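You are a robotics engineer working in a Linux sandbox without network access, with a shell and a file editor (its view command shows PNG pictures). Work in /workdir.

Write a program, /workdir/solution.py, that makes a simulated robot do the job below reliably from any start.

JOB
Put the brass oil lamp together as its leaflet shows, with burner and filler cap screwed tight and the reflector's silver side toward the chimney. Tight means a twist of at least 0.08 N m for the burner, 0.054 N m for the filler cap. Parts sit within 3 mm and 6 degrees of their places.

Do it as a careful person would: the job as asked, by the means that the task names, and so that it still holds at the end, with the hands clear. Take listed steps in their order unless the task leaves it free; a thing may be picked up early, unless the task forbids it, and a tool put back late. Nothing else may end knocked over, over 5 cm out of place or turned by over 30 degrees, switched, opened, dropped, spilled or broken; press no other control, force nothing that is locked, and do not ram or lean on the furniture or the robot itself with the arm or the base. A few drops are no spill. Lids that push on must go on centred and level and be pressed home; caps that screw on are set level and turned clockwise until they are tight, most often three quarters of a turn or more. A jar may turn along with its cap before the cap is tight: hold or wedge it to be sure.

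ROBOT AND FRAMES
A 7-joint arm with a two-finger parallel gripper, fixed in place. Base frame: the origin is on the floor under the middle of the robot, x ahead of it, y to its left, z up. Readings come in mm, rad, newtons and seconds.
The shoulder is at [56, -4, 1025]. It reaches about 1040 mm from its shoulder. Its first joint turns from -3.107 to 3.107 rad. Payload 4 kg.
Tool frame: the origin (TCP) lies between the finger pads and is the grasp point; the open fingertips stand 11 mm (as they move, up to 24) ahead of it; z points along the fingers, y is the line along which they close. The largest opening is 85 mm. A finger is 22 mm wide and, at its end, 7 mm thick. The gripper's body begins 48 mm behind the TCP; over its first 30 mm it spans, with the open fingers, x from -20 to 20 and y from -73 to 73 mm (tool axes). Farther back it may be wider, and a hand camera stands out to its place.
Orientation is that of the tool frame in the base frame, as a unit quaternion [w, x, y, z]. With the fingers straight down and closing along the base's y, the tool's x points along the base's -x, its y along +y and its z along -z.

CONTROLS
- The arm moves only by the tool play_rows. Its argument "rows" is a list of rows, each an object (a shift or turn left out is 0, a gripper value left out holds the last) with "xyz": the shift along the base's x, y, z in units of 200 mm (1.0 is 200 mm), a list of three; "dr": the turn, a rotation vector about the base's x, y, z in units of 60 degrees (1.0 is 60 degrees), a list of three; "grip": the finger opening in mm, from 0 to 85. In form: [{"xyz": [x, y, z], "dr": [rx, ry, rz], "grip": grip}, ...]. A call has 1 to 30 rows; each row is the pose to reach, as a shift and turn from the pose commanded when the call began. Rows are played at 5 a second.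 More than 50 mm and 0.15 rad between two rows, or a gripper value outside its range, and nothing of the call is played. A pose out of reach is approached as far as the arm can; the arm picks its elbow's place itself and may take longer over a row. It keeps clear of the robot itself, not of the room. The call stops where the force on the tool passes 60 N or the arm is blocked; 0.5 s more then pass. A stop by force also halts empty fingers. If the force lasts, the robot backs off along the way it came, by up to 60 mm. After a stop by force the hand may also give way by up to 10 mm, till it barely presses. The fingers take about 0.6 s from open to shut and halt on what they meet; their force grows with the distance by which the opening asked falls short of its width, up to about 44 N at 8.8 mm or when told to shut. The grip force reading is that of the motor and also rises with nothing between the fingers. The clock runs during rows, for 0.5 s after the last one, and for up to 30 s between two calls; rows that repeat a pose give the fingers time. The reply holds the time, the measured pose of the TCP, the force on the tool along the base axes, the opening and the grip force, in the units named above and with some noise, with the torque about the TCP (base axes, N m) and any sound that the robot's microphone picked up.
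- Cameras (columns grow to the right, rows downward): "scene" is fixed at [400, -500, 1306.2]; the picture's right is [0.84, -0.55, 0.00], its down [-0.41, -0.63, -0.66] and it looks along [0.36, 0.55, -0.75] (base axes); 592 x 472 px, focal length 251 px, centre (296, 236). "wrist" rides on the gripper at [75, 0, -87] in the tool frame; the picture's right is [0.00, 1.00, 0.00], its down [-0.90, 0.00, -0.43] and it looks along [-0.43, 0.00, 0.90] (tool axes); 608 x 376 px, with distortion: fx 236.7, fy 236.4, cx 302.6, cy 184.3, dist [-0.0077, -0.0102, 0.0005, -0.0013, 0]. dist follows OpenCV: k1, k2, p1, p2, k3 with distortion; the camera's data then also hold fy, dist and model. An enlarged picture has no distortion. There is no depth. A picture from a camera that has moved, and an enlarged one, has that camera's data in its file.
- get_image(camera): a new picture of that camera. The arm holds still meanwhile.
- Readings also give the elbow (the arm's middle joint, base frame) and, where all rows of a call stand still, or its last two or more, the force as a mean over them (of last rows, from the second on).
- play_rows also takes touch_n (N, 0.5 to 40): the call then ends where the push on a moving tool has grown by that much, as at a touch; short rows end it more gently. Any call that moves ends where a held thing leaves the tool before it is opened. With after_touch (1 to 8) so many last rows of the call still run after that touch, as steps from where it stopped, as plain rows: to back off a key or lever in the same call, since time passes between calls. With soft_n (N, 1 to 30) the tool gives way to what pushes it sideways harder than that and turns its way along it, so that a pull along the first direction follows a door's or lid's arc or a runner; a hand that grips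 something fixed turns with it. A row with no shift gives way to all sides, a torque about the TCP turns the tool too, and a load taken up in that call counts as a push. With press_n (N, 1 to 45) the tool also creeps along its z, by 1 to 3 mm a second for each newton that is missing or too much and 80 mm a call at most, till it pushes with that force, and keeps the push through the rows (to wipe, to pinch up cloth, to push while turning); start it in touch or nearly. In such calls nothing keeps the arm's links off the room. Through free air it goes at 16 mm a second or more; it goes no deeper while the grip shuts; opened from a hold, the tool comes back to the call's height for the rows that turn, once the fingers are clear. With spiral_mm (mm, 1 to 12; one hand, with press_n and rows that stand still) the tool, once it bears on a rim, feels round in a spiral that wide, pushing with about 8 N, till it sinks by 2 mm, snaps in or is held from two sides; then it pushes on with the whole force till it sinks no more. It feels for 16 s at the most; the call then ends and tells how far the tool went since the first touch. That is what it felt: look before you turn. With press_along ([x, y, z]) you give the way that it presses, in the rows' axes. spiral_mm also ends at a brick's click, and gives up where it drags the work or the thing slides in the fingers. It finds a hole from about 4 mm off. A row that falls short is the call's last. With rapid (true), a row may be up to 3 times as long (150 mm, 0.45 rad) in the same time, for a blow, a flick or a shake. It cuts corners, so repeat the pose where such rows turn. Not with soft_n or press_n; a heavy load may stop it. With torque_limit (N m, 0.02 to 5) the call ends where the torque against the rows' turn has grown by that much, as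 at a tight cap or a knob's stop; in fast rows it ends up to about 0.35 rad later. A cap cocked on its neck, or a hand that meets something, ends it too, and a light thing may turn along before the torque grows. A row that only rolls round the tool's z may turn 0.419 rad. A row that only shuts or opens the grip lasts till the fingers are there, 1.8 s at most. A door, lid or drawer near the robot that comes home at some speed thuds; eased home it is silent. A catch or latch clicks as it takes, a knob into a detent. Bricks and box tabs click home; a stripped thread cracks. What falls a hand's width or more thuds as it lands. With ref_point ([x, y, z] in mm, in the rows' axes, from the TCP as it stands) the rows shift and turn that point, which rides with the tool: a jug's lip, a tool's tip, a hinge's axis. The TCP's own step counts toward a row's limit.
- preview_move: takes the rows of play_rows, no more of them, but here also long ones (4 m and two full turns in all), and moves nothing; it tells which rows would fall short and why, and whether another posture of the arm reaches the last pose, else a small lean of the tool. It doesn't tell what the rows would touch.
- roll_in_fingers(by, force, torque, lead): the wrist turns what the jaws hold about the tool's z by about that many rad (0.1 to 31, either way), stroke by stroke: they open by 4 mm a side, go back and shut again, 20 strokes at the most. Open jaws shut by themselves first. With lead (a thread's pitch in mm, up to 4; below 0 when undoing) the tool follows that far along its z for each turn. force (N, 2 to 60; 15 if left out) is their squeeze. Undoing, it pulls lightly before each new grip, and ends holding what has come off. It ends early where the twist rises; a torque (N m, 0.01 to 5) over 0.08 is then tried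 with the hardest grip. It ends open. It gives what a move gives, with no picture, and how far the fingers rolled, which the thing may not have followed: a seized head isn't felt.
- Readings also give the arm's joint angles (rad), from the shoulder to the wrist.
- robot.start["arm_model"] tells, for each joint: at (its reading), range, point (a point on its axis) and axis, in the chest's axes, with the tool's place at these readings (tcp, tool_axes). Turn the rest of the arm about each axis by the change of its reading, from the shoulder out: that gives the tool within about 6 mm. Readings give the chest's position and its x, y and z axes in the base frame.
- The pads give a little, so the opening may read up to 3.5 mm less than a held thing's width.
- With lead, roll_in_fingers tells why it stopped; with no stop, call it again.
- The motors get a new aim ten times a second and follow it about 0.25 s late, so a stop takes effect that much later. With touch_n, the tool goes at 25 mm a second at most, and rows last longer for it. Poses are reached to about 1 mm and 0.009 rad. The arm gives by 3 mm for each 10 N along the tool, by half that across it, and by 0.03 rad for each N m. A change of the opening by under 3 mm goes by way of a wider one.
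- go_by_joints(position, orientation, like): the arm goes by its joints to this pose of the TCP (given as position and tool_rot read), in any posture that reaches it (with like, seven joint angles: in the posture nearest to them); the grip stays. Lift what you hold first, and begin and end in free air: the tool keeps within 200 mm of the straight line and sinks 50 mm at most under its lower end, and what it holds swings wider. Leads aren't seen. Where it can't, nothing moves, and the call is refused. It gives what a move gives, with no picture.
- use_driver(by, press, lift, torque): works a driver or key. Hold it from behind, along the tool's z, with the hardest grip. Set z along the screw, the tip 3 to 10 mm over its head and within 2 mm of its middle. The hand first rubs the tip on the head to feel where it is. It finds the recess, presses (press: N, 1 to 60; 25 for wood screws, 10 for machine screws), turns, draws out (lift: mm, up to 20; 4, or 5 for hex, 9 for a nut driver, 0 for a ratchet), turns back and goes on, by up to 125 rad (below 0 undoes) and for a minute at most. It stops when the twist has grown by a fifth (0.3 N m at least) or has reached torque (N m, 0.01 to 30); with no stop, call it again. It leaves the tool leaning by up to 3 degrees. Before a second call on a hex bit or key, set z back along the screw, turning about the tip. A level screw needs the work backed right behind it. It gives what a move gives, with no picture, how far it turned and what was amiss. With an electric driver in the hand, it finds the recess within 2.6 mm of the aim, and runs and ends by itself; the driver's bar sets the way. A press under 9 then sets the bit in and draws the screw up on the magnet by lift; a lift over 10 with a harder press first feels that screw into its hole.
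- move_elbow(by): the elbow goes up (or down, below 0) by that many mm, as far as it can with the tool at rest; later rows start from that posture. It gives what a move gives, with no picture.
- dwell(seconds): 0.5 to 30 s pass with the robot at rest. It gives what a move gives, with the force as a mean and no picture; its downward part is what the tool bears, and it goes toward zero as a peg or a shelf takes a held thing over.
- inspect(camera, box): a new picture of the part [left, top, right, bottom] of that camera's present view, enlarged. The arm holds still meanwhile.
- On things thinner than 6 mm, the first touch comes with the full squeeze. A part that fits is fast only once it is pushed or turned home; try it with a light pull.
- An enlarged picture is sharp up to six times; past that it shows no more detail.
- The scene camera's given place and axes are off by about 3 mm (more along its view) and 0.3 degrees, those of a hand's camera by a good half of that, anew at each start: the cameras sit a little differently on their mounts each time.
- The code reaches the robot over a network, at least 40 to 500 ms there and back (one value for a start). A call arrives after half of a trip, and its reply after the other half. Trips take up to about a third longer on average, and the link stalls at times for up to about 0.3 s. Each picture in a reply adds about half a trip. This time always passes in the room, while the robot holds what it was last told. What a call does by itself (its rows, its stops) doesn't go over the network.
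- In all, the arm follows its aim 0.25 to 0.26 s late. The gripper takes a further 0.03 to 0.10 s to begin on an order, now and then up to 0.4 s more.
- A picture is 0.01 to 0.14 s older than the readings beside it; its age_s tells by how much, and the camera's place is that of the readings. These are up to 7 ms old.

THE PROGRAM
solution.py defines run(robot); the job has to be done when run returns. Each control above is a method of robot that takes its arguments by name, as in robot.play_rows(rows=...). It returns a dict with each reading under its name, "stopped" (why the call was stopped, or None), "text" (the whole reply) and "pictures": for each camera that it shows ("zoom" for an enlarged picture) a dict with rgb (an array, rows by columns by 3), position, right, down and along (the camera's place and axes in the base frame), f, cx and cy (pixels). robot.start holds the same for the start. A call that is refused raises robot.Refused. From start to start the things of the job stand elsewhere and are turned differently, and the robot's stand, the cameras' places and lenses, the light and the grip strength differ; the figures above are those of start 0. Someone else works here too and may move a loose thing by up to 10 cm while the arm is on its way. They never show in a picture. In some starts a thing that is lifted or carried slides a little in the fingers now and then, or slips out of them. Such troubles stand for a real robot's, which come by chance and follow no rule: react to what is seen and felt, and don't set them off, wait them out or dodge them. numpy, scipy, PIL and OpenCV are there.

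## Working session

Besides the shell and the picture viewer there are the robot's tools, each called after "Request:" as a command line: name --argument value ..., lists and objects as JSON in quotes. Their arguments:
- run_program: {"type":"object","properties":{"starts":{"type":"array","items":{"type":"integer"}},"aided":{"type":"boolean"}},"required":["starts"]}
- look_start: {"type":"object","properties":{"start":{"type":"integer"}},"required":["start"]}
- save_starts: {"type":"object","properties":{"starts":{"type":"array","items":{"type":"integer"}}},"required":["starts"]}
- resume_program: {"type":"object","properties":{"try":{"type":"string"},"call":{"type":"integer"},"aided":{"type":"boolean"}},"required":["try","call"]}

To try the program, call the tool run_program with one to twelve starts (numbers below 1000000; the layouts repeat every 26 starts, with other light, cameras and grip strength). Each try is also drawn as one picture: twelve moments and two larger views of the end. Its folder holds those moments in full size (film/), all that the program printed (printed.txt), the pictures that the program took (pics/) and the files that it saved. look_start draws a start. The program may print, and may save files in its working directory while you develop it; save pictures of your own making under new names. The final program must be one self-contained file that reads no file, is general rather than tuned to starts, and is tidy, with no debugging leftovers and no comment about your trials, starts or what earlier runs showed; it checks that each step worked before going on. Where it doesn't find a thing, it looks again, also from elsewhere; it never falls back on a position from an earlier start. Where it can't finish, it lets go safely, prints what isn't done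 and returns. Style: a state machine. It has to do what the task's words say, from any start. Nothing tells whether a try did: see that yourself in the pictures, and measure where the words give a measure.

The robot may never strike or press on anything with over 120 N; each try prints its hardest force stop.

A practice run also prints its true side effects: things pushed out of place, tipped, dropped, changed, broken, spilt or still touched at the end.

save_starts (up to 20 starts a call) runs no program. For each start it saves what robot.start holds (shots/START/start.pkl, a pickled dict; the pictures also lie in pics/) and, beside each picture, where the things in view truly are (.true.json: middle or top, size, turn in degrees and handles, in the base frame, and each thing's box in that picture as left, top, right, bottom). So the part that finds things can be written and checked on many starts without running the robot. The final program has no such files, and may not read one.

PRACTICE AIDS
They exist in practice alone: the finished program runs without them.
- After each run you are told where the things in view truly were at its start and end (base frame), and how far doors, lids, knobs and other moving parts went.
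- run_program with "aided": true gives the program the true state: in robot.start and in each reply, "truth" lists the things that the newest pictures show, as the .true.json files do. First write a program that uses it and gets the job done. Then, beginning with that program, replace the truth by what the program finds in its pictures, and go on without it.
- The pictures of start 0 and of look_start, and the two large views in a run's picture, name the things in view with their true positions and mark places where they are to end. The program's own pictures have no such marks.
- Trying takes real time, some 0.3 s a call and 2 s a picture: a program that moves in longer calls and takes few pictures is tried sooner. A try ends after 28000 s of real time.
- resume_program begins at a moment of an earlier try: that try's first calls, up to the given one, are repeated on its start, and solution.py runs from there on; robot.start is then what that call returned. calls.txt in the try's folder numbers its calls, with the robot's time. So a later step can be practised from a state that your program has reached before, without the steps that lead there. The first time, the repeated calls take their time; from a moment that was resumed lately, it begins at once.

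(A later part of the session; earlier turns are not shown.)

```bash
cd /workdir && cat src/p3_arm.py
```

```text
# ----------------------------------------------------------------------------- the arm

CAMERA_IN_TOOL = np.array([75.0, 0.0, -87.0])


class Arm:
    """Moves the tool and keeps the newest readings."""

    def __init__(self, robot, world):
        self.robot, self.world = robot, world
        self.reach = Reach(robot.start)
        self.opening = 85.0
        self.held = None
        self.in_hand = None
        self.note(robot.start)

    def note(self, reply):
        self.reply = reply
        w, x, y, z = reply["tool_rot"]
        self.tool = pose(reply["position"], Rotation.from_quat([x, y, z, w]).as_matrix())
        self.gap = reply["finger_gap"]
        if self.held:
            self.world.put(self.held, self.tool @ self.in_hand)
        return reply

    @property
    def place(self):
        return self.tool[:3, 3].copy()

    @property
    def roll(self):
        return self.coordinates(self.tool, near=self.reply["joint angles"][6])[3]

    def play(self, steps, **options):
        """Plays (shift, turn) steps; returns why the call was stopped, if it was."""
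        rows = [{"xyz": (np.asarray(shift) / 200).tolist(), "dr": (np.asarray(turn) / (60 * DEG)).tolist(),
                 "grip": float(self.opening)} for shift, turn in steps]
        reply = self.note(self.robot.play_rows(rows=rows, **options))
        if self.held and (self.gap < GRIP[self.held].width - 4.5 or "left the" in (reply["stopped"] or "")):
            name, self.held = self.held, None
            raise Setback(f"the {name} slipped out of the fingers")
        if "out of reach" in reply["text"]:
            return "out of reach"
        return reply["stopped"]

    def shift(self, shift, turn=(0, 0, 0), step=25.0, turn_step=0.1, rest=1, **options):
        """A straight move from the commanded pose."""
        shift, turn = np.array(shift, float), np.array(turn, float)
        count = int(max(1, np.ceil(np.linalg.norm(shift) / step), np.ceil(np.linalg.norm(turn) / turn_step)))
        for first in range(0, count, 28):
            rows = min(28, count - first)
            steps = [(shift * k / count, turn * k / count) for k in range(1, rows + 1)]
            stop = self.play(steps + steps[-1:] * (rest if first + rows == count else 0), **options)
            if stop:
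                return stop
        return None

    def follow(self, tools):
        """Passes through closely spaced poses in free air."""
        for first in range(0, len(tools), 22):
            steps = [(tool[:3, 3] - self.place, turn_of(tool[:3, :3] @ self.tool[:3, :3].T))
                     for tool in tools[first:first + 22]]
            stop = self.play(steps + steps[-1:])
            if stop:
                raise Setback(f"the way was not free ({stop[:60]})")

    def go_straight(self, goal, **options):
        return self.shift(goal[:3, 3] - self.place, turn_of(goal[:3, :3] @ self.tool[:3, :3].T), **options)

    def feel_to(self, goal):
        """A slow straight move that must not touch anything."""
        stop = self.go_straight(goal, step=4, touch_n=5)
        if stop:
            raise Setback(f"the way was not free ({stop[:60]})")

    def settle(self, goal, point=(0, 0, 0), within=0.45, tries=5):
        """Corrects small errors until a point of the tool is level with where the goal has it."""
        for _ in range(tries):
            error = apply(goal, point) - apply(self.tool, point)
            turn = turn_of(goal[:3, :3] @ self.tool[:3, :3].T)
            if np.hypot(*error[:2]) < within and abs(error[2]) < 1.2 and np.linalg.norm(turn) < 0.012:
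                return
            if np.linalg.norm(self.reply["contact_force"]) > 8:
                raise Setback("the hand bears on something")
            self.shift(error - np.cross(turn, self.tool[:3, :3] @ point), turn)

    def unwind(self, goal):
        """Goes by the joints to a pose high over the table, ending with the elbow up."""
        x, y, z, w = Rotation.from_matrix(goal[:3, :3]).as_quat()
        self.note(self.robot.go_by_joints(position=goal[:3, 3].tolist(), orientation=[w, x, y, z],
                                          like=self.reach.joints(goal).tolist()))

    def load(self):
        """The weight that the tool bears, in N."""
        return -self.note(self.robot.dwell(seconds=1.5))["mean force"][2]

    def set_opening(self, opening):
        self.opening = opening
        self.play([((0, 0, 0), (0, 0, 0))] * 2)

    def grasp(self, name):
        self.set_opening(0.0)
        if abs(self.gap - GRIP[name].width) > 4:
            raise Setback(f"the fingers shut to {self.gap:.0f} mm on the {name}")

    def let_go(self, opening):
        self.held = None
        self.set_opening(max(opening, self.gap + 6) if self.opening == 0 else opening)

    # Free moves are straight in place, lean and roll, the heading counted from the arm's bearing.

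    def coordinates(self, tool, near=0.0):
        roll = heading_of(tool) - self.reach.bearing(tool[:3, 3])
        return np.array([*tool[:3, 3], near + wrap(roll - near), lean_of(tool)])

    def tool_at(self, coordinates):
        return hand_pose(coordinates[:3], coordinates[3] + self.reach.bearing(coordinates), coordinates[4])

    def leg(self, start, end, step=30.0, eased=True):
        change = end - start
        count = int(np.ceil(max(np.linalg.norm(change[:3]) / step,
                                (abs(change[3]) + abs(change[4]) + np.linalg.norm(change[:2]) / 500) / 0.13, 1)))
        marks = np.arange(1, count + 1, dtype=float)
        if eased and count > 1:
            marks = np.r_[0.25, np.linspace(0.8, count - 0.8, count), count - 0.25, count]
        return [self.tool_at(start + change * mark / count) for mark in marks]

    def points(self):
        cloud = hand_points(self.gap if self.held else self.opening)
        return np.vstack([cloud, apply(self.in_hand, PART_POINTS[self.held])]) if self.held else cloud

    def drawn_in(self, coordinates):
        """The same pose, moved toward the shoulder as far as is needed to reach it."""
        for pull in range(0, 200, 10):
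            nearer = coordinates - np.r_[pull * toward(self.reach.bearing(coordinates)), 0, 0]
            if self.reach.allows(self.tool_at(nearer), 0.03 if pull else 0):
                return nearer
        return coordinates

    def within_reach(self, tool):
        return self.tool_at(self.drawn_in(self.coordinates(tool)))

    def routes(self, start, end, lowest):
        """Ways that rise, cross and sink, the low and short ones first."""
        across = np.cross(UP, end[:3] - start[:3])
        across = np.r_[across / max(np.linalg.norm(across), 1e-6), 0, 0]
        options = itertools.product((0, 15, 35, 60, 90, 125, 165, 210, 260), (0, -60, 60, -120, 120))
        for rise, aside in sorted(options, key=lambda option: option[0] + 0.4 * abs(option[1])):
            height = max(min(start[2], self.world.table + 260), end[2], lowest) + rise
            first, last = (np.r_[c[:2], height, c[3:]] for c in (start, end))
            vias = [first, (first + last) / 2 + aside * across, last] if aside else [first, last]
            yield [start] + [self.drawn_in(via) for via in vias] + [end]

    def detours(self, start, end, lowest):
        """Ways through two scattered poses, for where no plain route is free."""
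        chance = np.random.default_rng(0)
        for spread in np.linspace(0.2, 1.3, 300):
            height = max(end[2], lowest) + spread * chance.uniform(0, 220)
            vias = [np.r_[c[:2], height, c[3:]] + spread * chance.integers(2) * chance.normal(0, [60, 60, 30, 0.4, 0.2])
                    for c in (start, end)]
            yield [start] + [self.drawn_in(via) for via in vias] + [end]

    def travel(self, goal, margin=22.0):
        """Goes to a pose round or over the things on the table; an empty hand passes over them all."""
        start, end = self.coordinates(self.tool, near=self.roll), self.coordinates(goal)
        far = np.linalg.norm((end - start)[:2]) > 70
        lowest = self.world.table + 215 if far and not self.held else 0
        cloud, without = self.points(), (self.held,)

        def room(tools):
            return self.world.clearance(tools, cloud, without, table=True, clutter=True)

        at_start, at_end = room([self.tool]), room([goal])
        for wanted, ways in itertools.product((margin, margin / 3), (self.routes, self.detours)):
            for route in ways(start, end, lowest):
                needs = [min(wanted, at_start - 1.5)] + [wanted] * (len(route) - 3) + [min(wanted, at_end - 1.5)]
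                legs = [(a, b, need) for a, b, need in zip(route, route[1:], needs) if np.abs(b - a) @ [1, 1, 1, 99, 99] > 1]
                if all(self.reach.allows(tool, -0.1) or abs(a[3]) > 2.6 for a, b, _ in legs for tool in self.leg(a, b, 40, False)) and all(
                        room(self.leg(a, b, 14, False)) >= need for a, b, need in legs[::-1]):
                    for a, b, _ in legs:
                        self.follow(self.leg(a, b, 24 if self.held else 36))
                    return
        raise Setback("there is no clear way")
```

```bash
cd /workdir && cat src/p8_job.py
```

```text
# ----------------------------------------------------------------------------- the job

State = enum.Enum("State", "SURVEY GAUGE NEXT DRAW_IN LOCATE PICK CARRY INSERT SCREW REGRIP "
                           "RELEASE VERIFY PUT_BACK RECOVER FINISH DONE")

STEPS_PER_PART = 60
MOST_SURVEYS = 7
MOST_STROKES = 7
NEARLY_HOME = 3.5  # a loose part that stops this near its seat may be let go
WELL_IN = 9.0  # and on a second try one this near, since the lamp guides it
BLOCK_LOAD = 1.6  # N; a part that weighs more has the parts block hanging on it
FULL_RUN = 9.0  # rad; a thread that has turned this far has run down
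TIGHT = 0.2  # N m, well above what either thread asks for


class Job:
    """The state machine. Each state is a method that returns the next state."""

    def __init__(self, robot):
        self.robot = robot
        self.world = World()
        self.arm = Arm(robot, self.world)
        self.eyes = Eyes(robot, self.arm, self.world)
        self.plan = Planner(self.arm, self.world)
        self.gauged = False
        self.overview = []
        self.begin(ORDER[0])

    def begin(self, part):
        self.part, self.steps, self.surveys = part, 0, 0
        self.grasp = self.spin = self.origin = self.taken = self.trouble = None
        self.misses = self.doubts = self.strokes = self.turned = 0
        self.tight = False

    def run(self, state=State.SURVEY):
        while state is not State.DONE:
            self.steps += 1
            if self.steps > STEPS_PER_PART:
                state = State.FINISH
            try:
                state = getattr(self, state.name.lower())()
            except (Setback, self.robot.Refused) as trouble:
                self.trouble = str(trouble)
                state = State.RECOVER

    # Finding things

    def survey(self):
        """Looks over the whole table, from a little elsewhere each time."""
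        if self.surveys == MOST_SURVEYS:
            return State.FINISH
        aside = 45 * toward(2.1 * self.surveys) * bool(self.surveys)
        self.surveys += 1
        lanes = [-350, -180, -10, 160][::1 if self.arm.place[1] < -95 else -1]
        views = []
        for x, y, lean in [(650, y, 15 * DEG) for y in lanes] + [(560, y, 0.0) for y in lanes[::-1]]:
            tool = hand_pose((0, 0, 0), 0.0, lean)
            eye = np.array([x, y, self.world.table + 480]) + aside
            views.append((self.arm.within_reach(shifted(tool, eye - apply(tool, CAMERA_IN_TOOL))), eye + [360 * lean - 70, 0, 0]))
        self.arm.set_opening(85.0)
        if self.world.poses:
            self.arm.travel(views[0][0])
        self.arm.unwind(views[0][0])
        self.overview = []
        for tool, middle in views:
            self.arm.travel(tool)
            self.overview.append(self.eyes.snap_around(middle, 200, 290))
        self.eyes.take_stock(self.overview, fallen=self.part if self.gauged else None)
        for name in ("base", self.part)[:1 + self.gauged]:
            if name not in self.world.poses:
                raise Setback(f"the {name} was not found")
        return State.NEXT if self.gauged else State.GAUGE

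    def gauge(self):
        """Looks at the base from several sides, to measure it, the camera and the table."""
        pictures, places = [], []
        for roll, lean, height in ((0, 25, 160), (90, 10, 110), (0, 10, 60), (-90, 10, 110)):
            self.arm.travel(self.plan.vantage("base", roll * DEG, lean * DEG, height))
            pictures.append(self.eyes.snap_at("base"))
            if not self.eyes.check("base", pictures[-1:], reach=12.0):
                raise Setback("the base is not where it was")
            places.append(self.world.poses["base"][:3, 3])
        self.world.put("base", pose(np.mean(places, 0), self.world.poses["base"][:3, :3]))
        base = self.eyes.calibrate(pictures + self.overview)
        if min(self.eyes.rate("base", base, [picture]) for picture in pictures) < LIKELY["base"]:
            raise Setback("the views of the base don't agree")
        self.eyes.take_stock(self.overview)
        self.world.put("base", base)
        self.gauged = True
        return State.NEXT

    def search_for(self, name):
        """The next state when a thing is not where it was."""
        self.trouble = f"the {name} is not where it was"
        if not self.arm.held:
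            return State.SURVEY
        place = self.world.poses[name][:3, 3]
        found = self.eyes.find(name, [self.eyes.snap_around(place, 190, 190)], around=place)
        return State.CARRY if found else State.PUT_BACK

    def next(self):
        missing = [part for part in ORDER if part not in self.world.on_lamp]
        if not missing:
            return State.FINISH
        if missing[0] != self.part:
            self.begin(missing[0])
        if self.part not in self.world.poses:
            return State.SURVEY
        return State.LOCATE if self.plan.can_fit(self.part, self.world.poses["base"]) else State.DRAW_IN

    # Taking hold

    def tool_for(self, name):
        return grasp_pose(name, self.world.poses[name], self.grasp, self.world.table)

    def hover_over(self, name):
        self.grasp = self.plan.grasp(name) or self.plan.grasp(name, for_good=False)
        if self.grasp is None:
            raise Setback(f"there is no way to grasp the {name}")
        self.arm.set_opening(GRIP[name].wide)
        above = backed_off(self.tool_for(name), name, self.world.poses[name])
        self.arm.travel(self.arm.within_reach(shifted(above, 40 * UP)))

    def straddle(self, name):
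        """Lowers the open fingers round a part."""
        tool = self.tool_for(name)
        above = backed_off(tool, name, self.world.poses[name])
        if np.linalg.norm((above - self.arm.tool)[:3, 3]) > 2:
            self.arm.feel_to(above)
        self.arm.feel_to(tool)
        self.arm.settle(tool, within=0.6)

    def withdraw(self, name):
        """Takes the load off the fingers, opens them and draws them clear of a part."""
        if self.arm.reply["contact_force"][2] > 3:
            self.arm.shift(0.4 * self.arm.reply["contact_force"][2] * UP)
        self.arm.let_go(GRIP[name].loose)
        self.arm.go_straight(backed_off(self.arm.tool, name, self.world.poses[name]), step=10)

    def draw_in(self):
        """Slides the lamp nearer, by its burner or else its neck."""
        handle = "burner" if "burner" in self.world.on_lamp else "base"
        self.hover_over(handle)
        if not self.eyes.check("base", [self.eyes.snap_at("base")]):
            return self.search_for("base")
        pull = self.plan.pull(ORDER[ORDER.index(self.part):])
        if pull is None:
            raise Setback("the lamp is out of reach and can't be drawn nearer")
        self.straddle(handle)
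        self.arm.grasp(handle)
        before = self.arm.place
        self.arm.shift(pull, step=3, touch_n=20)
        self.world.put("base", shifted(self.world.poses["base"], (self.arm.place - before) * [1, 1, 0]))
        self.withdraw(handle)
        self.arm.travel(self.plan.vantage("base", 0.0, 10 * DEG, 110))
        return State.NEXT if self.eyes.find("base", [self.eyes.snap_at("base", pad=1.5)], self.arm.place) else State.SURVEY

    def locate(self):
        name, before = self.part, self.world.poses[self.part]
        self.hover_over(name)
        if not self.eyes.check(name, [self.eyes.snap_at(name, pad=1.6)]):
            return self.search_for(name)
        return State.PICK if np.linalg.norm((self.world.poses[name] - before)[:3, 3]) < 6 else State.LOCATE

    def pick(self):
        name, before = self.part, self.world.poses[self.part]
        self.straddle(name)
        there = self.eyes.check(name, [self.eyes.snap_at(name, pad=1.4)], reach=4.0)
        shift = np.linalg.norm(apply(self.world.poses[name], grip_point(name)) - apply(before, grip_point(name)))
        self.doubts = 0 if there else self.doubts + 1
        if shift > 3 or self.doubts % 3:
            self.arm.go_straight(backed_off(self.arm.tool, name, before), step=10)
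            self.trouble = f"the {name} moved as the hand came down"
            return State.SURVEY if self.doubts % 3 == 2 else State.LOCATE
        self.origin, self.misses, empty = self.world.poses[name], 0, self.arm.load()
        self.arm.grasp(name)
        self.taken = clamped(name, inv(self.arm.tool) @ self.origin)
        self.arm.held, self.arm.in_hand = name, self.taken
        self.arm.shift(28 * UP, step=7)
        if name in IN_BLOCK and self.arm.load() - empty > BLOCK_LOAD:
            self.trouble = f"the {name} sticks in the parts block"
            self.set_down()
            return State.LOCATE
        return State.CARRY

    # Fitting

    def carry(self):
        """Brings the part over its seat and measures both it and the lamp from there."""
        name = self.part
        self.spin = self.plan.best_spin(name, self.arm.in_hand)
        if self.spin is None:
            self.trouble = f"the seat of the {name} can't be reached"
            return State.PUT_BACK
        self.arm.travel(self.plan.lookout(name, self.plan.seated(name, self.arm.in_hand, self.spin)), margin=30.0)
        before = {thing: self.world.poses[thing][:3, 3] for thing in ("base", name)}
        if not self.eyes.check("base", [self.eyes.snap_at("base")]):
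            return self.search_for("base")
        shift = self.world.poses["base"][:3, 3] - before["base"]
        if np.linalg.norm(shift) < 2:
            self.world.put("base", shifted(self.world.poses["base"], -shift / 2))
        if self.eyes.sight_held(self.eyes.snap_held(), self.taken) < 0.2:
            raise Setback(f"the {name} can't be made out in the fingers")
        slid = self.world.poses[name][:3, 3] - before[name]
        return State.INSERT if max(np.linalg.norm(slid), np.linalg.norm(shift)) < 6 else State.CARRY

    def insert(self):
        """Lowers the part until it touches; where it sits on a rim, circles it lightly until it drops in."""
        name, arm = self.part, self.arm
        goal = self.plan.seated(name, arm.in_hand, self.spin)
        arm.feel_to(above_rim(goal, name))
        arm.settle(above_rim(goal, name), arm.in_hand[:3, 3], within=0.4, tries=6)
        if not arm.shift((goal[2, 3] - 5 - arm.place[2]) * UP, step=2.0, rest=2, touch_n=3):
            raise Setback(f"the {name} did not meet its seat")
        for radius in np.array([0.7, 1.2, 1.8]) * (1 + GRIP[name].tips / 100):
            if HOME[name] < arm.place[2] - goal[2, 3] < RIM[name] + 3:
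                circle = [radius * toward(angle) for angle in np.arange(0, 540, 36) * DEG]
                arm.play([(shift, (0, 0, 0)) for shift in circle + [(0, 0, 0)] * 2], press_n=3, press_along=[0, 0, -1])
        self.strokes, self.turned, self.tight = 0, 0.0, False
        if arm.place[2] - goal[2, 3] > (HOME[name] if name in THREADED else WELL_IN if self.misses else NEARLY_HOME):
            if not arm.shift(8 * UP, step=1.0, touch_n=3) or name not in THREADED:
                raise Setback(f"the {name} did not go in")
            arm.shift((0, 0, 0), rest=4, press_n=3, press_along=[0, 0, -1])
        if name not in THREADED:
            return State.RELEASE
        off_axis = np.hypot(*apply(arm.in_hand, grip_point(name))[:2])
        return State.SCREW if abs(lean_of(goal)) < 2 * DEG and off_axis < 1.5 else State.REGRIP

    def screw(self):
        """One clockwise stroke; where the twist rises, small steps until it reads as tight."""
        arm, start = self.arm, self.arm.roll
        arm.held = None
        stop = arm.shift((0, 0, 0), -(start + STROKE_END) * UP, turn_step=0.08, rest=0, press_n=8, torque_limit=TIGHT)
        self.strokes += 1
        self.turned += start - arm.roll
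        if stop and self.turned < 3 and self.strokes < 3:
            self.trouble = f"the {self.part} binds at the start of its thread"
            self.turned = 0.0
            arm.shift((0, 0, 0), (min(start + 0.3, STROKE_END + 0.3) - arm.roll) * UP, turn_step=0.14, press_n=3)
            return State.SCREW
        for _ in range(12 if stop else 0):
            arm.shift((0, 0, 0), -0.02 * UP, press_n=8)
            if arm.reply["ft_torque"][2] > TIGHT:
                self.tight = True
                return State.RELEASE
        return State.REGRIP if self.strokes < MOST_STROKES else State.RELEASE

    def regrip(self):
        name = self.part
        self.withdraw(name)
        self.world.put(name, shifted(self.world.seat(name), 2 * UP))
        self.grasp = self.plan.stroke_grasp(name)
        self.arm.travel(backed_off(self.tool_for(name), name, self.world.poses[name]), margin=4.0)
        if not self.eyes.check("base", [self.eyes.snap_at("base")]):
            raise Setback("the lamp is not where it was")
        self.world.put(name, shifted(self.world.seat(name), 2 * UP))
        self.straddle(name)
        self.arm.grasp(name)
        return State.SCREW

    def release(self):
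        self.withdraw(self.part)
        return State.VERIFY

    def verify(self):
        """Looks from two sides whether the part sits in its place."""
        name, pictures = self.part, []
        self.world.put(name, self.world.seat(name))
        self.arm.set_opening(85.0)
        for roll in np.array([-65, 65]) * DEG * np.copysign(1, -self.arm.roll):
            self.arm.travel(self.plan.vantage(name, roll, 0.0, 50))
            pictures.append(self.eyes.snap_at("base", name))
        error = self.eyes.off_seat(name, pictures)
        if error is None:
            self.trouble = f"the {name} can't be seen on the lamp"
            return State.SURVEY
        self.world.put(name, self.world.seat(name) @ error)
        centred, height = np.hypot(*error[:2, 3]) < 3 and tilt_of(error) < 5.5 * DEG, error[2, 3]
        if name in THREADED:
            home = self.tight and height < (4.0 if self.turned > FULL_RUN else 1.8)
        else:
            home = height < 2.0
        if centred and home:
            self.world.on_lamp[name] = pose(SEAT[name]) @ (np.eye(4) if name in THREADED else error)
            return State.NEXT
        self.trouble = f"the {name} does not sit right"
        if self.tight:
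            return State.FINISH
        on_thread = name in THREADED and centred and height < HOME[name] - 1
        return State.REGRIP if on_thread and self.strokes < MOST_STROKES else State.LOCATE

    # When something went wrong

    def set_down(self):
        self.arm.shift(-(self.world.poses[self.part][2, 3] - self.world.table + 30) * UP, step=3, touch_n=3)
        self.withdraw(self.part)

    def put_back(self):
        above = shifted(self.plan.set_down_pose(self.part, self.arm.in_hand, self.origin), 26 * UP)
        self.arm.travel(self.arm.within_reach(shifted(above, 35 * UP)), margin=30.0)
        if not self.arm.go_straight(above, step=3, touch_n=3):
            self.arm.settle(above, self.arm.in_hand[:3, 3])
        self.set_down()
        return State.SURVEY

    def recover(self):
        """Gets the hand clear, then tries again with the part in hand or looks where it is."""
        name, arm = self.part, self.arm
        self.misses += 1
        if not arm.held:
            arm.let_go(max(GRIP[name].loose, arm.opening))
        arm.go_straight(arm.within_reach(shifted(arm.tool, 25 * UP)), step=8)
        if arm.held:
            return State.CARRY if self.misses < 5 else State.PUT_BACK
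        known = {"base", name} <= set(self.world.poses)
        if known and np.hypot(*(self.world.poses[name] - self.world.seat(name))[:2, 3]) < 30:
            return State.VERIFY
        return State.SURVEY

    def finish(self):
        """Lets go of anything still held, lifts the hand clear and reports."""
        try:
            if self.arm.held:
                self.set_down()
            self.arm.let_go(max(self.arm.opening, self.arm.gap + 8) if self.arm.gap < 75 else 85.0)
            self.arm.travel(self.arm.within_reach(pose([*self.arm.place[:2], self.world.table + 360], self.arm.tool[:3, :3])))
        except (Setback, self.robot.Refused) as trouble:
            print(f"The hand could not be lifted clear: {trouble}.")
        missing = [part for part in ORDER if part not in self.world.on_lamp]
        print(f"Not done: {', '.join(missing)} ({self.trouble})." if missing else "The lamp is assembled.")
        return State.DONE


def run(robot):
    Job(robot).run()
```

```bash
cd /workdir && cat src/p4_sight.py
```

```text
# ----------------------------------------------------------------------------- shapes as a camera sees them

def unit(vectors):
    return vectors / np.maximum(np.linalg.norm(vectors, axis=-1, keepdims=True), 1e-9)


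def marks(length, spacing):
    """Evenly spread fractions of a line."""
    count = max(1, int(round(length / spacing)))
    return (np.arange(count) + 0.5) / count


class Lathe:
    """A turned shape: its outer (radius, height) from the foot up, and the circles that show as rims."""

    def __init__(self, profile, rims=(), frame=np.eye(4)):
        self.profile, self.rims, self.frame = np.array(profile, float), list(rims), frame

    def edges(self, eye, spacing):
        """Points on the rims and on the outline seen from `eye`, with the edge's direction there."""
        steps = np.diff(np.vstack([[0, self.profile[0, 1]], self.profile, [0, self.profile[-1, 1]]]), axis=0)
        facing = unit(np.c_[steps[:, 1], -steps[:, 0]])
        away, bearing = np.hypot(*eye[:2]), np.arctan2(eye[1], eye[0])
        points, tangents = [], []
        corners = [tuple(corner) for corner in self.profile]
        for k, (radius, z) in enumerate(corners + [rim for rim in self.rims if rim not in corners]):
            angles = 2 * np.pi * marks(2 * np.pi * radius, spacing)
            angles = angles[np.abs(np.sin(angles - bearing)) * away < 0.93 * np.hypot(away, eye[2] - z)]
            if (radius, z) not in self.rims:
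                below, above = facing[k:k + 2] @ [away * np.cos(angles - bearing) - radius, 0 * angles + eye[2] - z]
                angles = angles[below * above < 0]
            points.append(np.c_[radius * np.cos(angles), radius * np.sin(angles), 0 * angles + z])
            tangents.append(np.c_[-np.sin(angles), np.cos(angles), 0 * angles])
        for (radius, z), step, (outward, upward) in zip(self.profile, steps[1:-1], facing[1:-1]):
            cosine = (radius * outward - upward * (eye[2] - z)) / max(outward * away, 1e-9)
            for angle in bearing + np.arccos(cosine) * np.array([-1, 1]) if abs(cosine) < 1 else ():
                line = step[0] * toward(angle) + step[1] * UP
                along = marks(np.linalg.norm(np.cross(line, unit(eye - z * UP))), spacing)[:, None]
                points.append(radius * toward(angle) + z * UP + along * line)
                tangents.append(line + 0 * along)
        return np.vstack(points), np.vstack(tangents)

    def contains(self, points):
        radius = np.interp(points[..., 2], self.profile[:, 1], self.profile[:, 0], left=0, right=0)
        return (np.hypot(points[..., 0], points[..., 1]) < radius - 0.3) & (points[..., 2] < self.profile[-1, 1] - 0.2)


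class Slab:
    """A box, or with no height a rectangle drawn on a face."""

    def __init__(self, frame, half):
        self.frame, self.half = frame, half

    def edges(self, eye, spacing):
        points, tangents = [], []
        for axis in np.flatnonzero(self.half):
            line = np.eye(3)[axis]
            along = (2 * marks(2 * self.half[axis], spacing)[:, None] - 1) * (self.half[axis] - 0.4)
            for signs in {tuple(np.insert(pair, axis, 0) * (self.half > 0)) for pair in itertools.product((-1, 1), (-1, 1))}:
                if not self.half[2] or (signs * eye > self.half).any():
                    points.append(signs * self.half + along * line)
                    tangents.append(line + 0 * along)
        return np.vstack(points), np.vstack(tangents)

    def contains(self, points):
        return (np.abs(points) < self.half - 0.3).all(-1)


def ring(radius, height, at=(0, 0, 0)):
    return Lathe([(radius, height)], [(radius, height)], pose(at))


SHAPES = {
    "base": [Lathe([(57, 0), (57, 5.4), (51.6, 11), (59.7, 17.3), (59.7, 44.1), (59.15, 46), (54, 50), (45, 53.5),
                    (30, 56), (16.1, 57.5), (16.1, 65.5)], [(12.25, 65.5)]),
             ring(6.1, 64.4, FILLER), Slab(*brick(21.4, 11.8, 54, 74, SOCKET)), Slab(*brick(13.2, 3.8, 74, 74, SOCKET))],
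    "cap": [Lathe([(12.25, 0), (12.25, 12.4), (10.9, 15.1)], [(10.9, 15.1)])],
    "burner": [Lathe([(12, 0), (12, 9), (16, 9.01), (16, 12), (20, 17), (20, 22), (27, 26.7), (27, 44)],
                     [(27, 44), (25.5, 44), (9.05, 45), (6.85, 45)])],
    "wick": [Lathe([(4.6, 0), (5.55, 1), (5.55, 30.2), (5.3, 30.21), (5.3, 46), (4.5, 47.1)], [(5.4, 30.2), (4.5, 47.1)])],
    "dome": [Lathe([(18.55, 0), (18.55, 21.1), (16.95, 27), (13.25, 32), (9.4, 34)], [(7.75, 33.3), (9.4, 34)])],
    "chimney": [Lathe([(22.7, 0), (22.7, 16), (26.4, 28), (28.2, 40), (28, 52), (25.3, 66), (21.8, 82), (18.9, 98),
                       (18.15, 125), (17.95, 165.4)], [(16.4, 165.4)])],
    "reflector": [Lathe([(6, 1.4), (20, 2.4), (32, 4.8), (42, 6.6), (42, 7.75)], [(42, 6.6), (42, 7.75)],
                        pose([0, 0, 75.4], rot(x=np.pi / 2))),
                  Slab(*brick(16.7, 2.65, 17, 76.3)), Slab(*brick(12, 2.65, 0, 17))],
    "block": [Slab(*brick(80, 180, 0, 22))],
}


def shapes_at(name, frame):
    shapes = [copy.copy(shape) for shape in SHAPES[name]]
    for shape in shapes:
        shape.frame = frame @ shape.frame
    return shapes


def outline(shapes, frame, eye, spacing):
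    """The visible edge points of a thing, each with the direction across both the edge and the line of sight."""
    points, tangents = [], []
    for shape in shapes:
        own = frame @ shape.frame
        found, along = shape.edges(apply(inv(own), eye), spacing)
        points.append(apply(own, found))
        tangents.append(along @ own[:3, :3].T)
    points, tangents = np.vstack(points), np.vstack(tangents)
    sight = unit(eye - points)
    rays = points[:, None] + sight[:, None] * np.geomspace(1, 120, 40)[:, None]
    hidden = np.any([shape.contains(apply(inv(frame @ shape.frame), rays)).any(1) for shape in shapes], 0)
    return points[~hidden], unit(np.cross(tangents, sight))[~hidden]


def screened(points, eye, solids):
    """Which points lie behind one of the solids."""
    hidden, sight = np.zeros(len(points), bool), unit(eye - points)
    for frame, half in solids:
        size = np.linalg.norm(half)
        nearest = ((frame[:3, 3] - points) * sight).sum(1)
        near = np.flatnonzero(~hidden & (np.linalg.norm(points + nearest[:, None] * sight - frame[:3, 3], axis=1) < size))
        if len(near):
            lengths = np.maximum(nearest[near, None] + np.linspace(-size, size, 30), 2)
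            hidden[near] = (distance_to(frame, half, points[near, None] + lengths[..., None] * sight[near, None]) < 0).any(1)
    return hidden


# ----------------------------------------------------------------------------- pictures

FAINT_EDGE = 0.008


class Picture:
    """An undistorted picture from the hand's camera, with the solids that were in the way."""

    def __init__(self, data, tool, mount, screens=()):
        self.tool, self.mount, self.screens = tool, mount, list(screens)
        self.f, self.centre = float(data["f"]), np.array([data["cx"], data["cy"]], float)
        raw = np.asarray(data["rgb"], np.float32)
        self.size = np.array(raw.shape[1::-1])
        self.rgb, self.tone = (cv2.GaussianBlur(layers, (0, 0), 0.8) for layers in (raw, np.log(raw + 20)))
        self.fields = {}

    @property
    def camera(self):
        return self.tool @ self.mount

    @property
    def eye(self):
        return self.camera[:3, 3]

    def past(self, solids):
        """The same picture, with more solids in the way."""
        other = copy.copy(self)
        other.screens = self.screens + list(solids)
        return other

    def project(self, points):
        """Pixels (whole numbers at their middles) and depths."""
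        local = apply(inv(self.camera), points)
        depth = np.maximum(local[..., 2], 1e-3)
        return self.f * local[..., :2] / depth[..., None] + self.centre - 0.5, depth

    def shows(self, pixels, border=2):
        return ((pixels > border) & (pixels < self.size - 1 - border)).all(-1)

    def colours(self, points):
        pixels, _ = self.project(points)
        seen = self.shows(pixels)
        columns, rows = np.round(pixels[seen]).astype(int).T
        return self.rgb[rows, columns], seen

    def edges_of(self, shapes, frame, spacing):
        points, normals = outline(shapes, frame, self.eye, spacing)
        free = ~screened(points, self.eye, self.screens)
        return points[free], normals[free]

    def field(self, blur):
        """Edge directions as doubled angles: length 1 on a clean edge, near 0 on grain or plain ground."""
        octave = int(np.clip(np.round(2 * np.log2(blur)), 0, 8))
        if octave not in self.fields:
            blur = 2 ** (octave / 2)
            tone = cv2.GaussianBlur(self.tone, (0, 0), 0.6 * blur)
            slope = (cv2.Sobel(tone, -1, 1, 0) + 1j * cv2.Sobel(tone, -1, 0, 1)) * blur / 8
            doubled = (slope ** 2).sum(-1) / ((np.abs(slope) ** 2).sum(-1) + FAINT_EDGE ** 2)
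            self.fields[octave] = doubled.astype(np.complex64)
        return self.fields[octave]

    def edge_offsets(self, pixels, across, reach):
        """Distance in pixels to the best edge across each point, and that edge's strength."""
        steps = np.arange(-np.ceil(reach) - 1, np.ceil(reach) + 1.1, 0.5)
        along = across[:, ::-1] * [1, -1]
        strip = 0
        for aside in (-2, 0, 2):
            grid = ((pixels + aside * along)[:, None] + steps[:, None] * across[:, None]).astype(np.float32)
            strip = strip + cv2.remap(self.tone, grid[..., 0], grid[..., 1], cv2.INTER_CUBIC, borderMode=cv2.BORDER_REPLICATE) / 3
        slope, steps = np.linalg.norm(strip[:, 2:] - strip[:, :-2], axis=-1), steps[1:-1]
        before, middle, after = slope[:, :-2], slope[:, 1:-1], slope[:, 2:]
        merit = np.where((middle >= before) & (middle > after), middle, 0) * np.exp(-(steps[1:-1] / reach) ** 2)
        best = np.arange(len(pixels)), merit.argmax(1)
        bend = np.minimum(before[best] - 2 * middle[best] + after[best], -1e-9)
        offsets = steps[1:-1][best[1]] + np.clip(0.25 * (before[best] - after[best]) / bend, -0.5, 0.5)
        return offsets, np.where(merit[best] > 0, middle[best], 0)


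def agreement(shapes, frame, shifts, pictures, tolerance, spacing):
    """How well the pictures show a thing's edges (0 to 1) at each shift of its pose."""
    total, count, most = np.zeros(len(shifts)), np.zeros(len(shifts)), 1
    for picture in pictures:
        middle, depth = picture.project(frame[:3, 3])
        if not picture.shows(middle, -picture.f * (np.abs(shifts).max() + 90) / depth) or depth < 30:
            continue
        points, normals = picture.edges_of(shapes, frame, spacing)
        turn = picture.camera[:3, :3].astype(np.float32)
        local, moves = (points - picture.eye).astype(np.float32) @ turn, shifts.astype(np.float32) @ turn
        scale = picture.f / np.maximum(local[:, 2] + moves[:, 2:], 1)
        columns, rows = ((local[:, k] + moves[:, k:k + 1]) * scale + np.float32(picture.centre[k]) for k in (0, 1))
        seen = (columns > 2) & (columns < picture.size[0] - 2) & (rows > 2) & (rows < picture.size[1] - 2)
        index = np.where(seen, rows.astype(np.int32) * picture.size[0] + columns.astype(np.int32), 0)
        across = normals @ turn
        wanted = np.exp(-2j * np.arctan2(across[:, 1], across[:, 0])).astype(np.complex64)
        total += ((picture.field(tolerance * picture.f / depth).take(index) * seen) @ wanted).real
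        count += seen.sum(1)
        most = max(most, len(points))
    return total / (np.maximum(count, 0.7 * most) + 0.15 * most)


def residuals(shapes, frame, picture, reach, spacing):
    """Edge points with their normals, pixels per mm, offsets (pixels) and weights."""
    points, normals = picture.edges_of(shapes, frame, spacing)
    pixels, depth = picture.project(points)
    seen = picture.shows(pixels, 4)
    if seen.sum() < 5:
        return None
    points, normals, pixels, depth = points[seen], normals[seen], pixels[seen], depth[seen]
    across = (normals @ picture.camera[:3, :3])[:, :2]
    gain = picture.f / depth / np.linalg.norm(across, axis=1)
    window = max(2.0, reach * np.median(gain))
    offsets, strength = picture.edge_offsets(pixels, unit(across), window)
    weights = strength ** 2 / (strength ** 2 + (2 * FAINT_EDGE) ** 2) / (1 + (offsets / (0.3 * window)) ** 2) ** 2
    return points, normals, gain, offsets, weights


def turned(frame, turn, about=(0, 0, 0)):
    """A pose turned by a rotation vector about one of its own points."""
    pivot = apply(frame, about)
    return pose(pivot, rot(*turn)) @ shifted(frame, -pivot)


def moved(frame, twist, axes=np.eye(3), about=(0, 0, 0)):
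    """A pose after a small shift and turn, both given in `axes`."""
    return shifted(turned(frame, axes @ twist[3:], about), axes @ twist[:3])


def fit(shapes, frame, pictures, slack, axes=np.eye(3), spacing=1.5, reach=2.5, about=(0, 0, 0), mount_slack=(0,) * 6):
    """Draws a pose onto the edges in the pictures, as far as the slack of each shift and turn allows.

    With some mount_slack, the place of the camera on its mount is corrected along with it.
    """
    slack, gone = np.r_[slack, mount_slack], np.zeros(12)
    for window in reach * np.array([1, 1, 0.7, 0.5, 0.35, 0.25, 0.25]):
        matrix, vector = np.eye(12), -gone
        for picture in pictures:
            found = residuals(shapes, frame, picture, window, spacing)
            if found:
                points, normals, gain, offsets, weights = found
                turn = picture.camera[:3, :3]
                rows = np.c_[normals @ axes, np.cross(points - apply(frame, about), normals) @ axes,
                             -normals @ turn, -np.cross(points - picture.eye, normals) @ turn] * gain[:, None] * slack
                matrix += rows.T @ (rows * weights[:, None])
                vector += rows.T @ (weights * offsets)
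        step = np.linalg.solve(matrix, vector)
        gone += step
        frame = moved(frame, (step * slack)[:6], axes, about)
        if any(mount_slack):
            pictures[0].mount[:] = pictures[0].mount @ moved(np.eye(4), (step * slack)[6:])
    return frame
```

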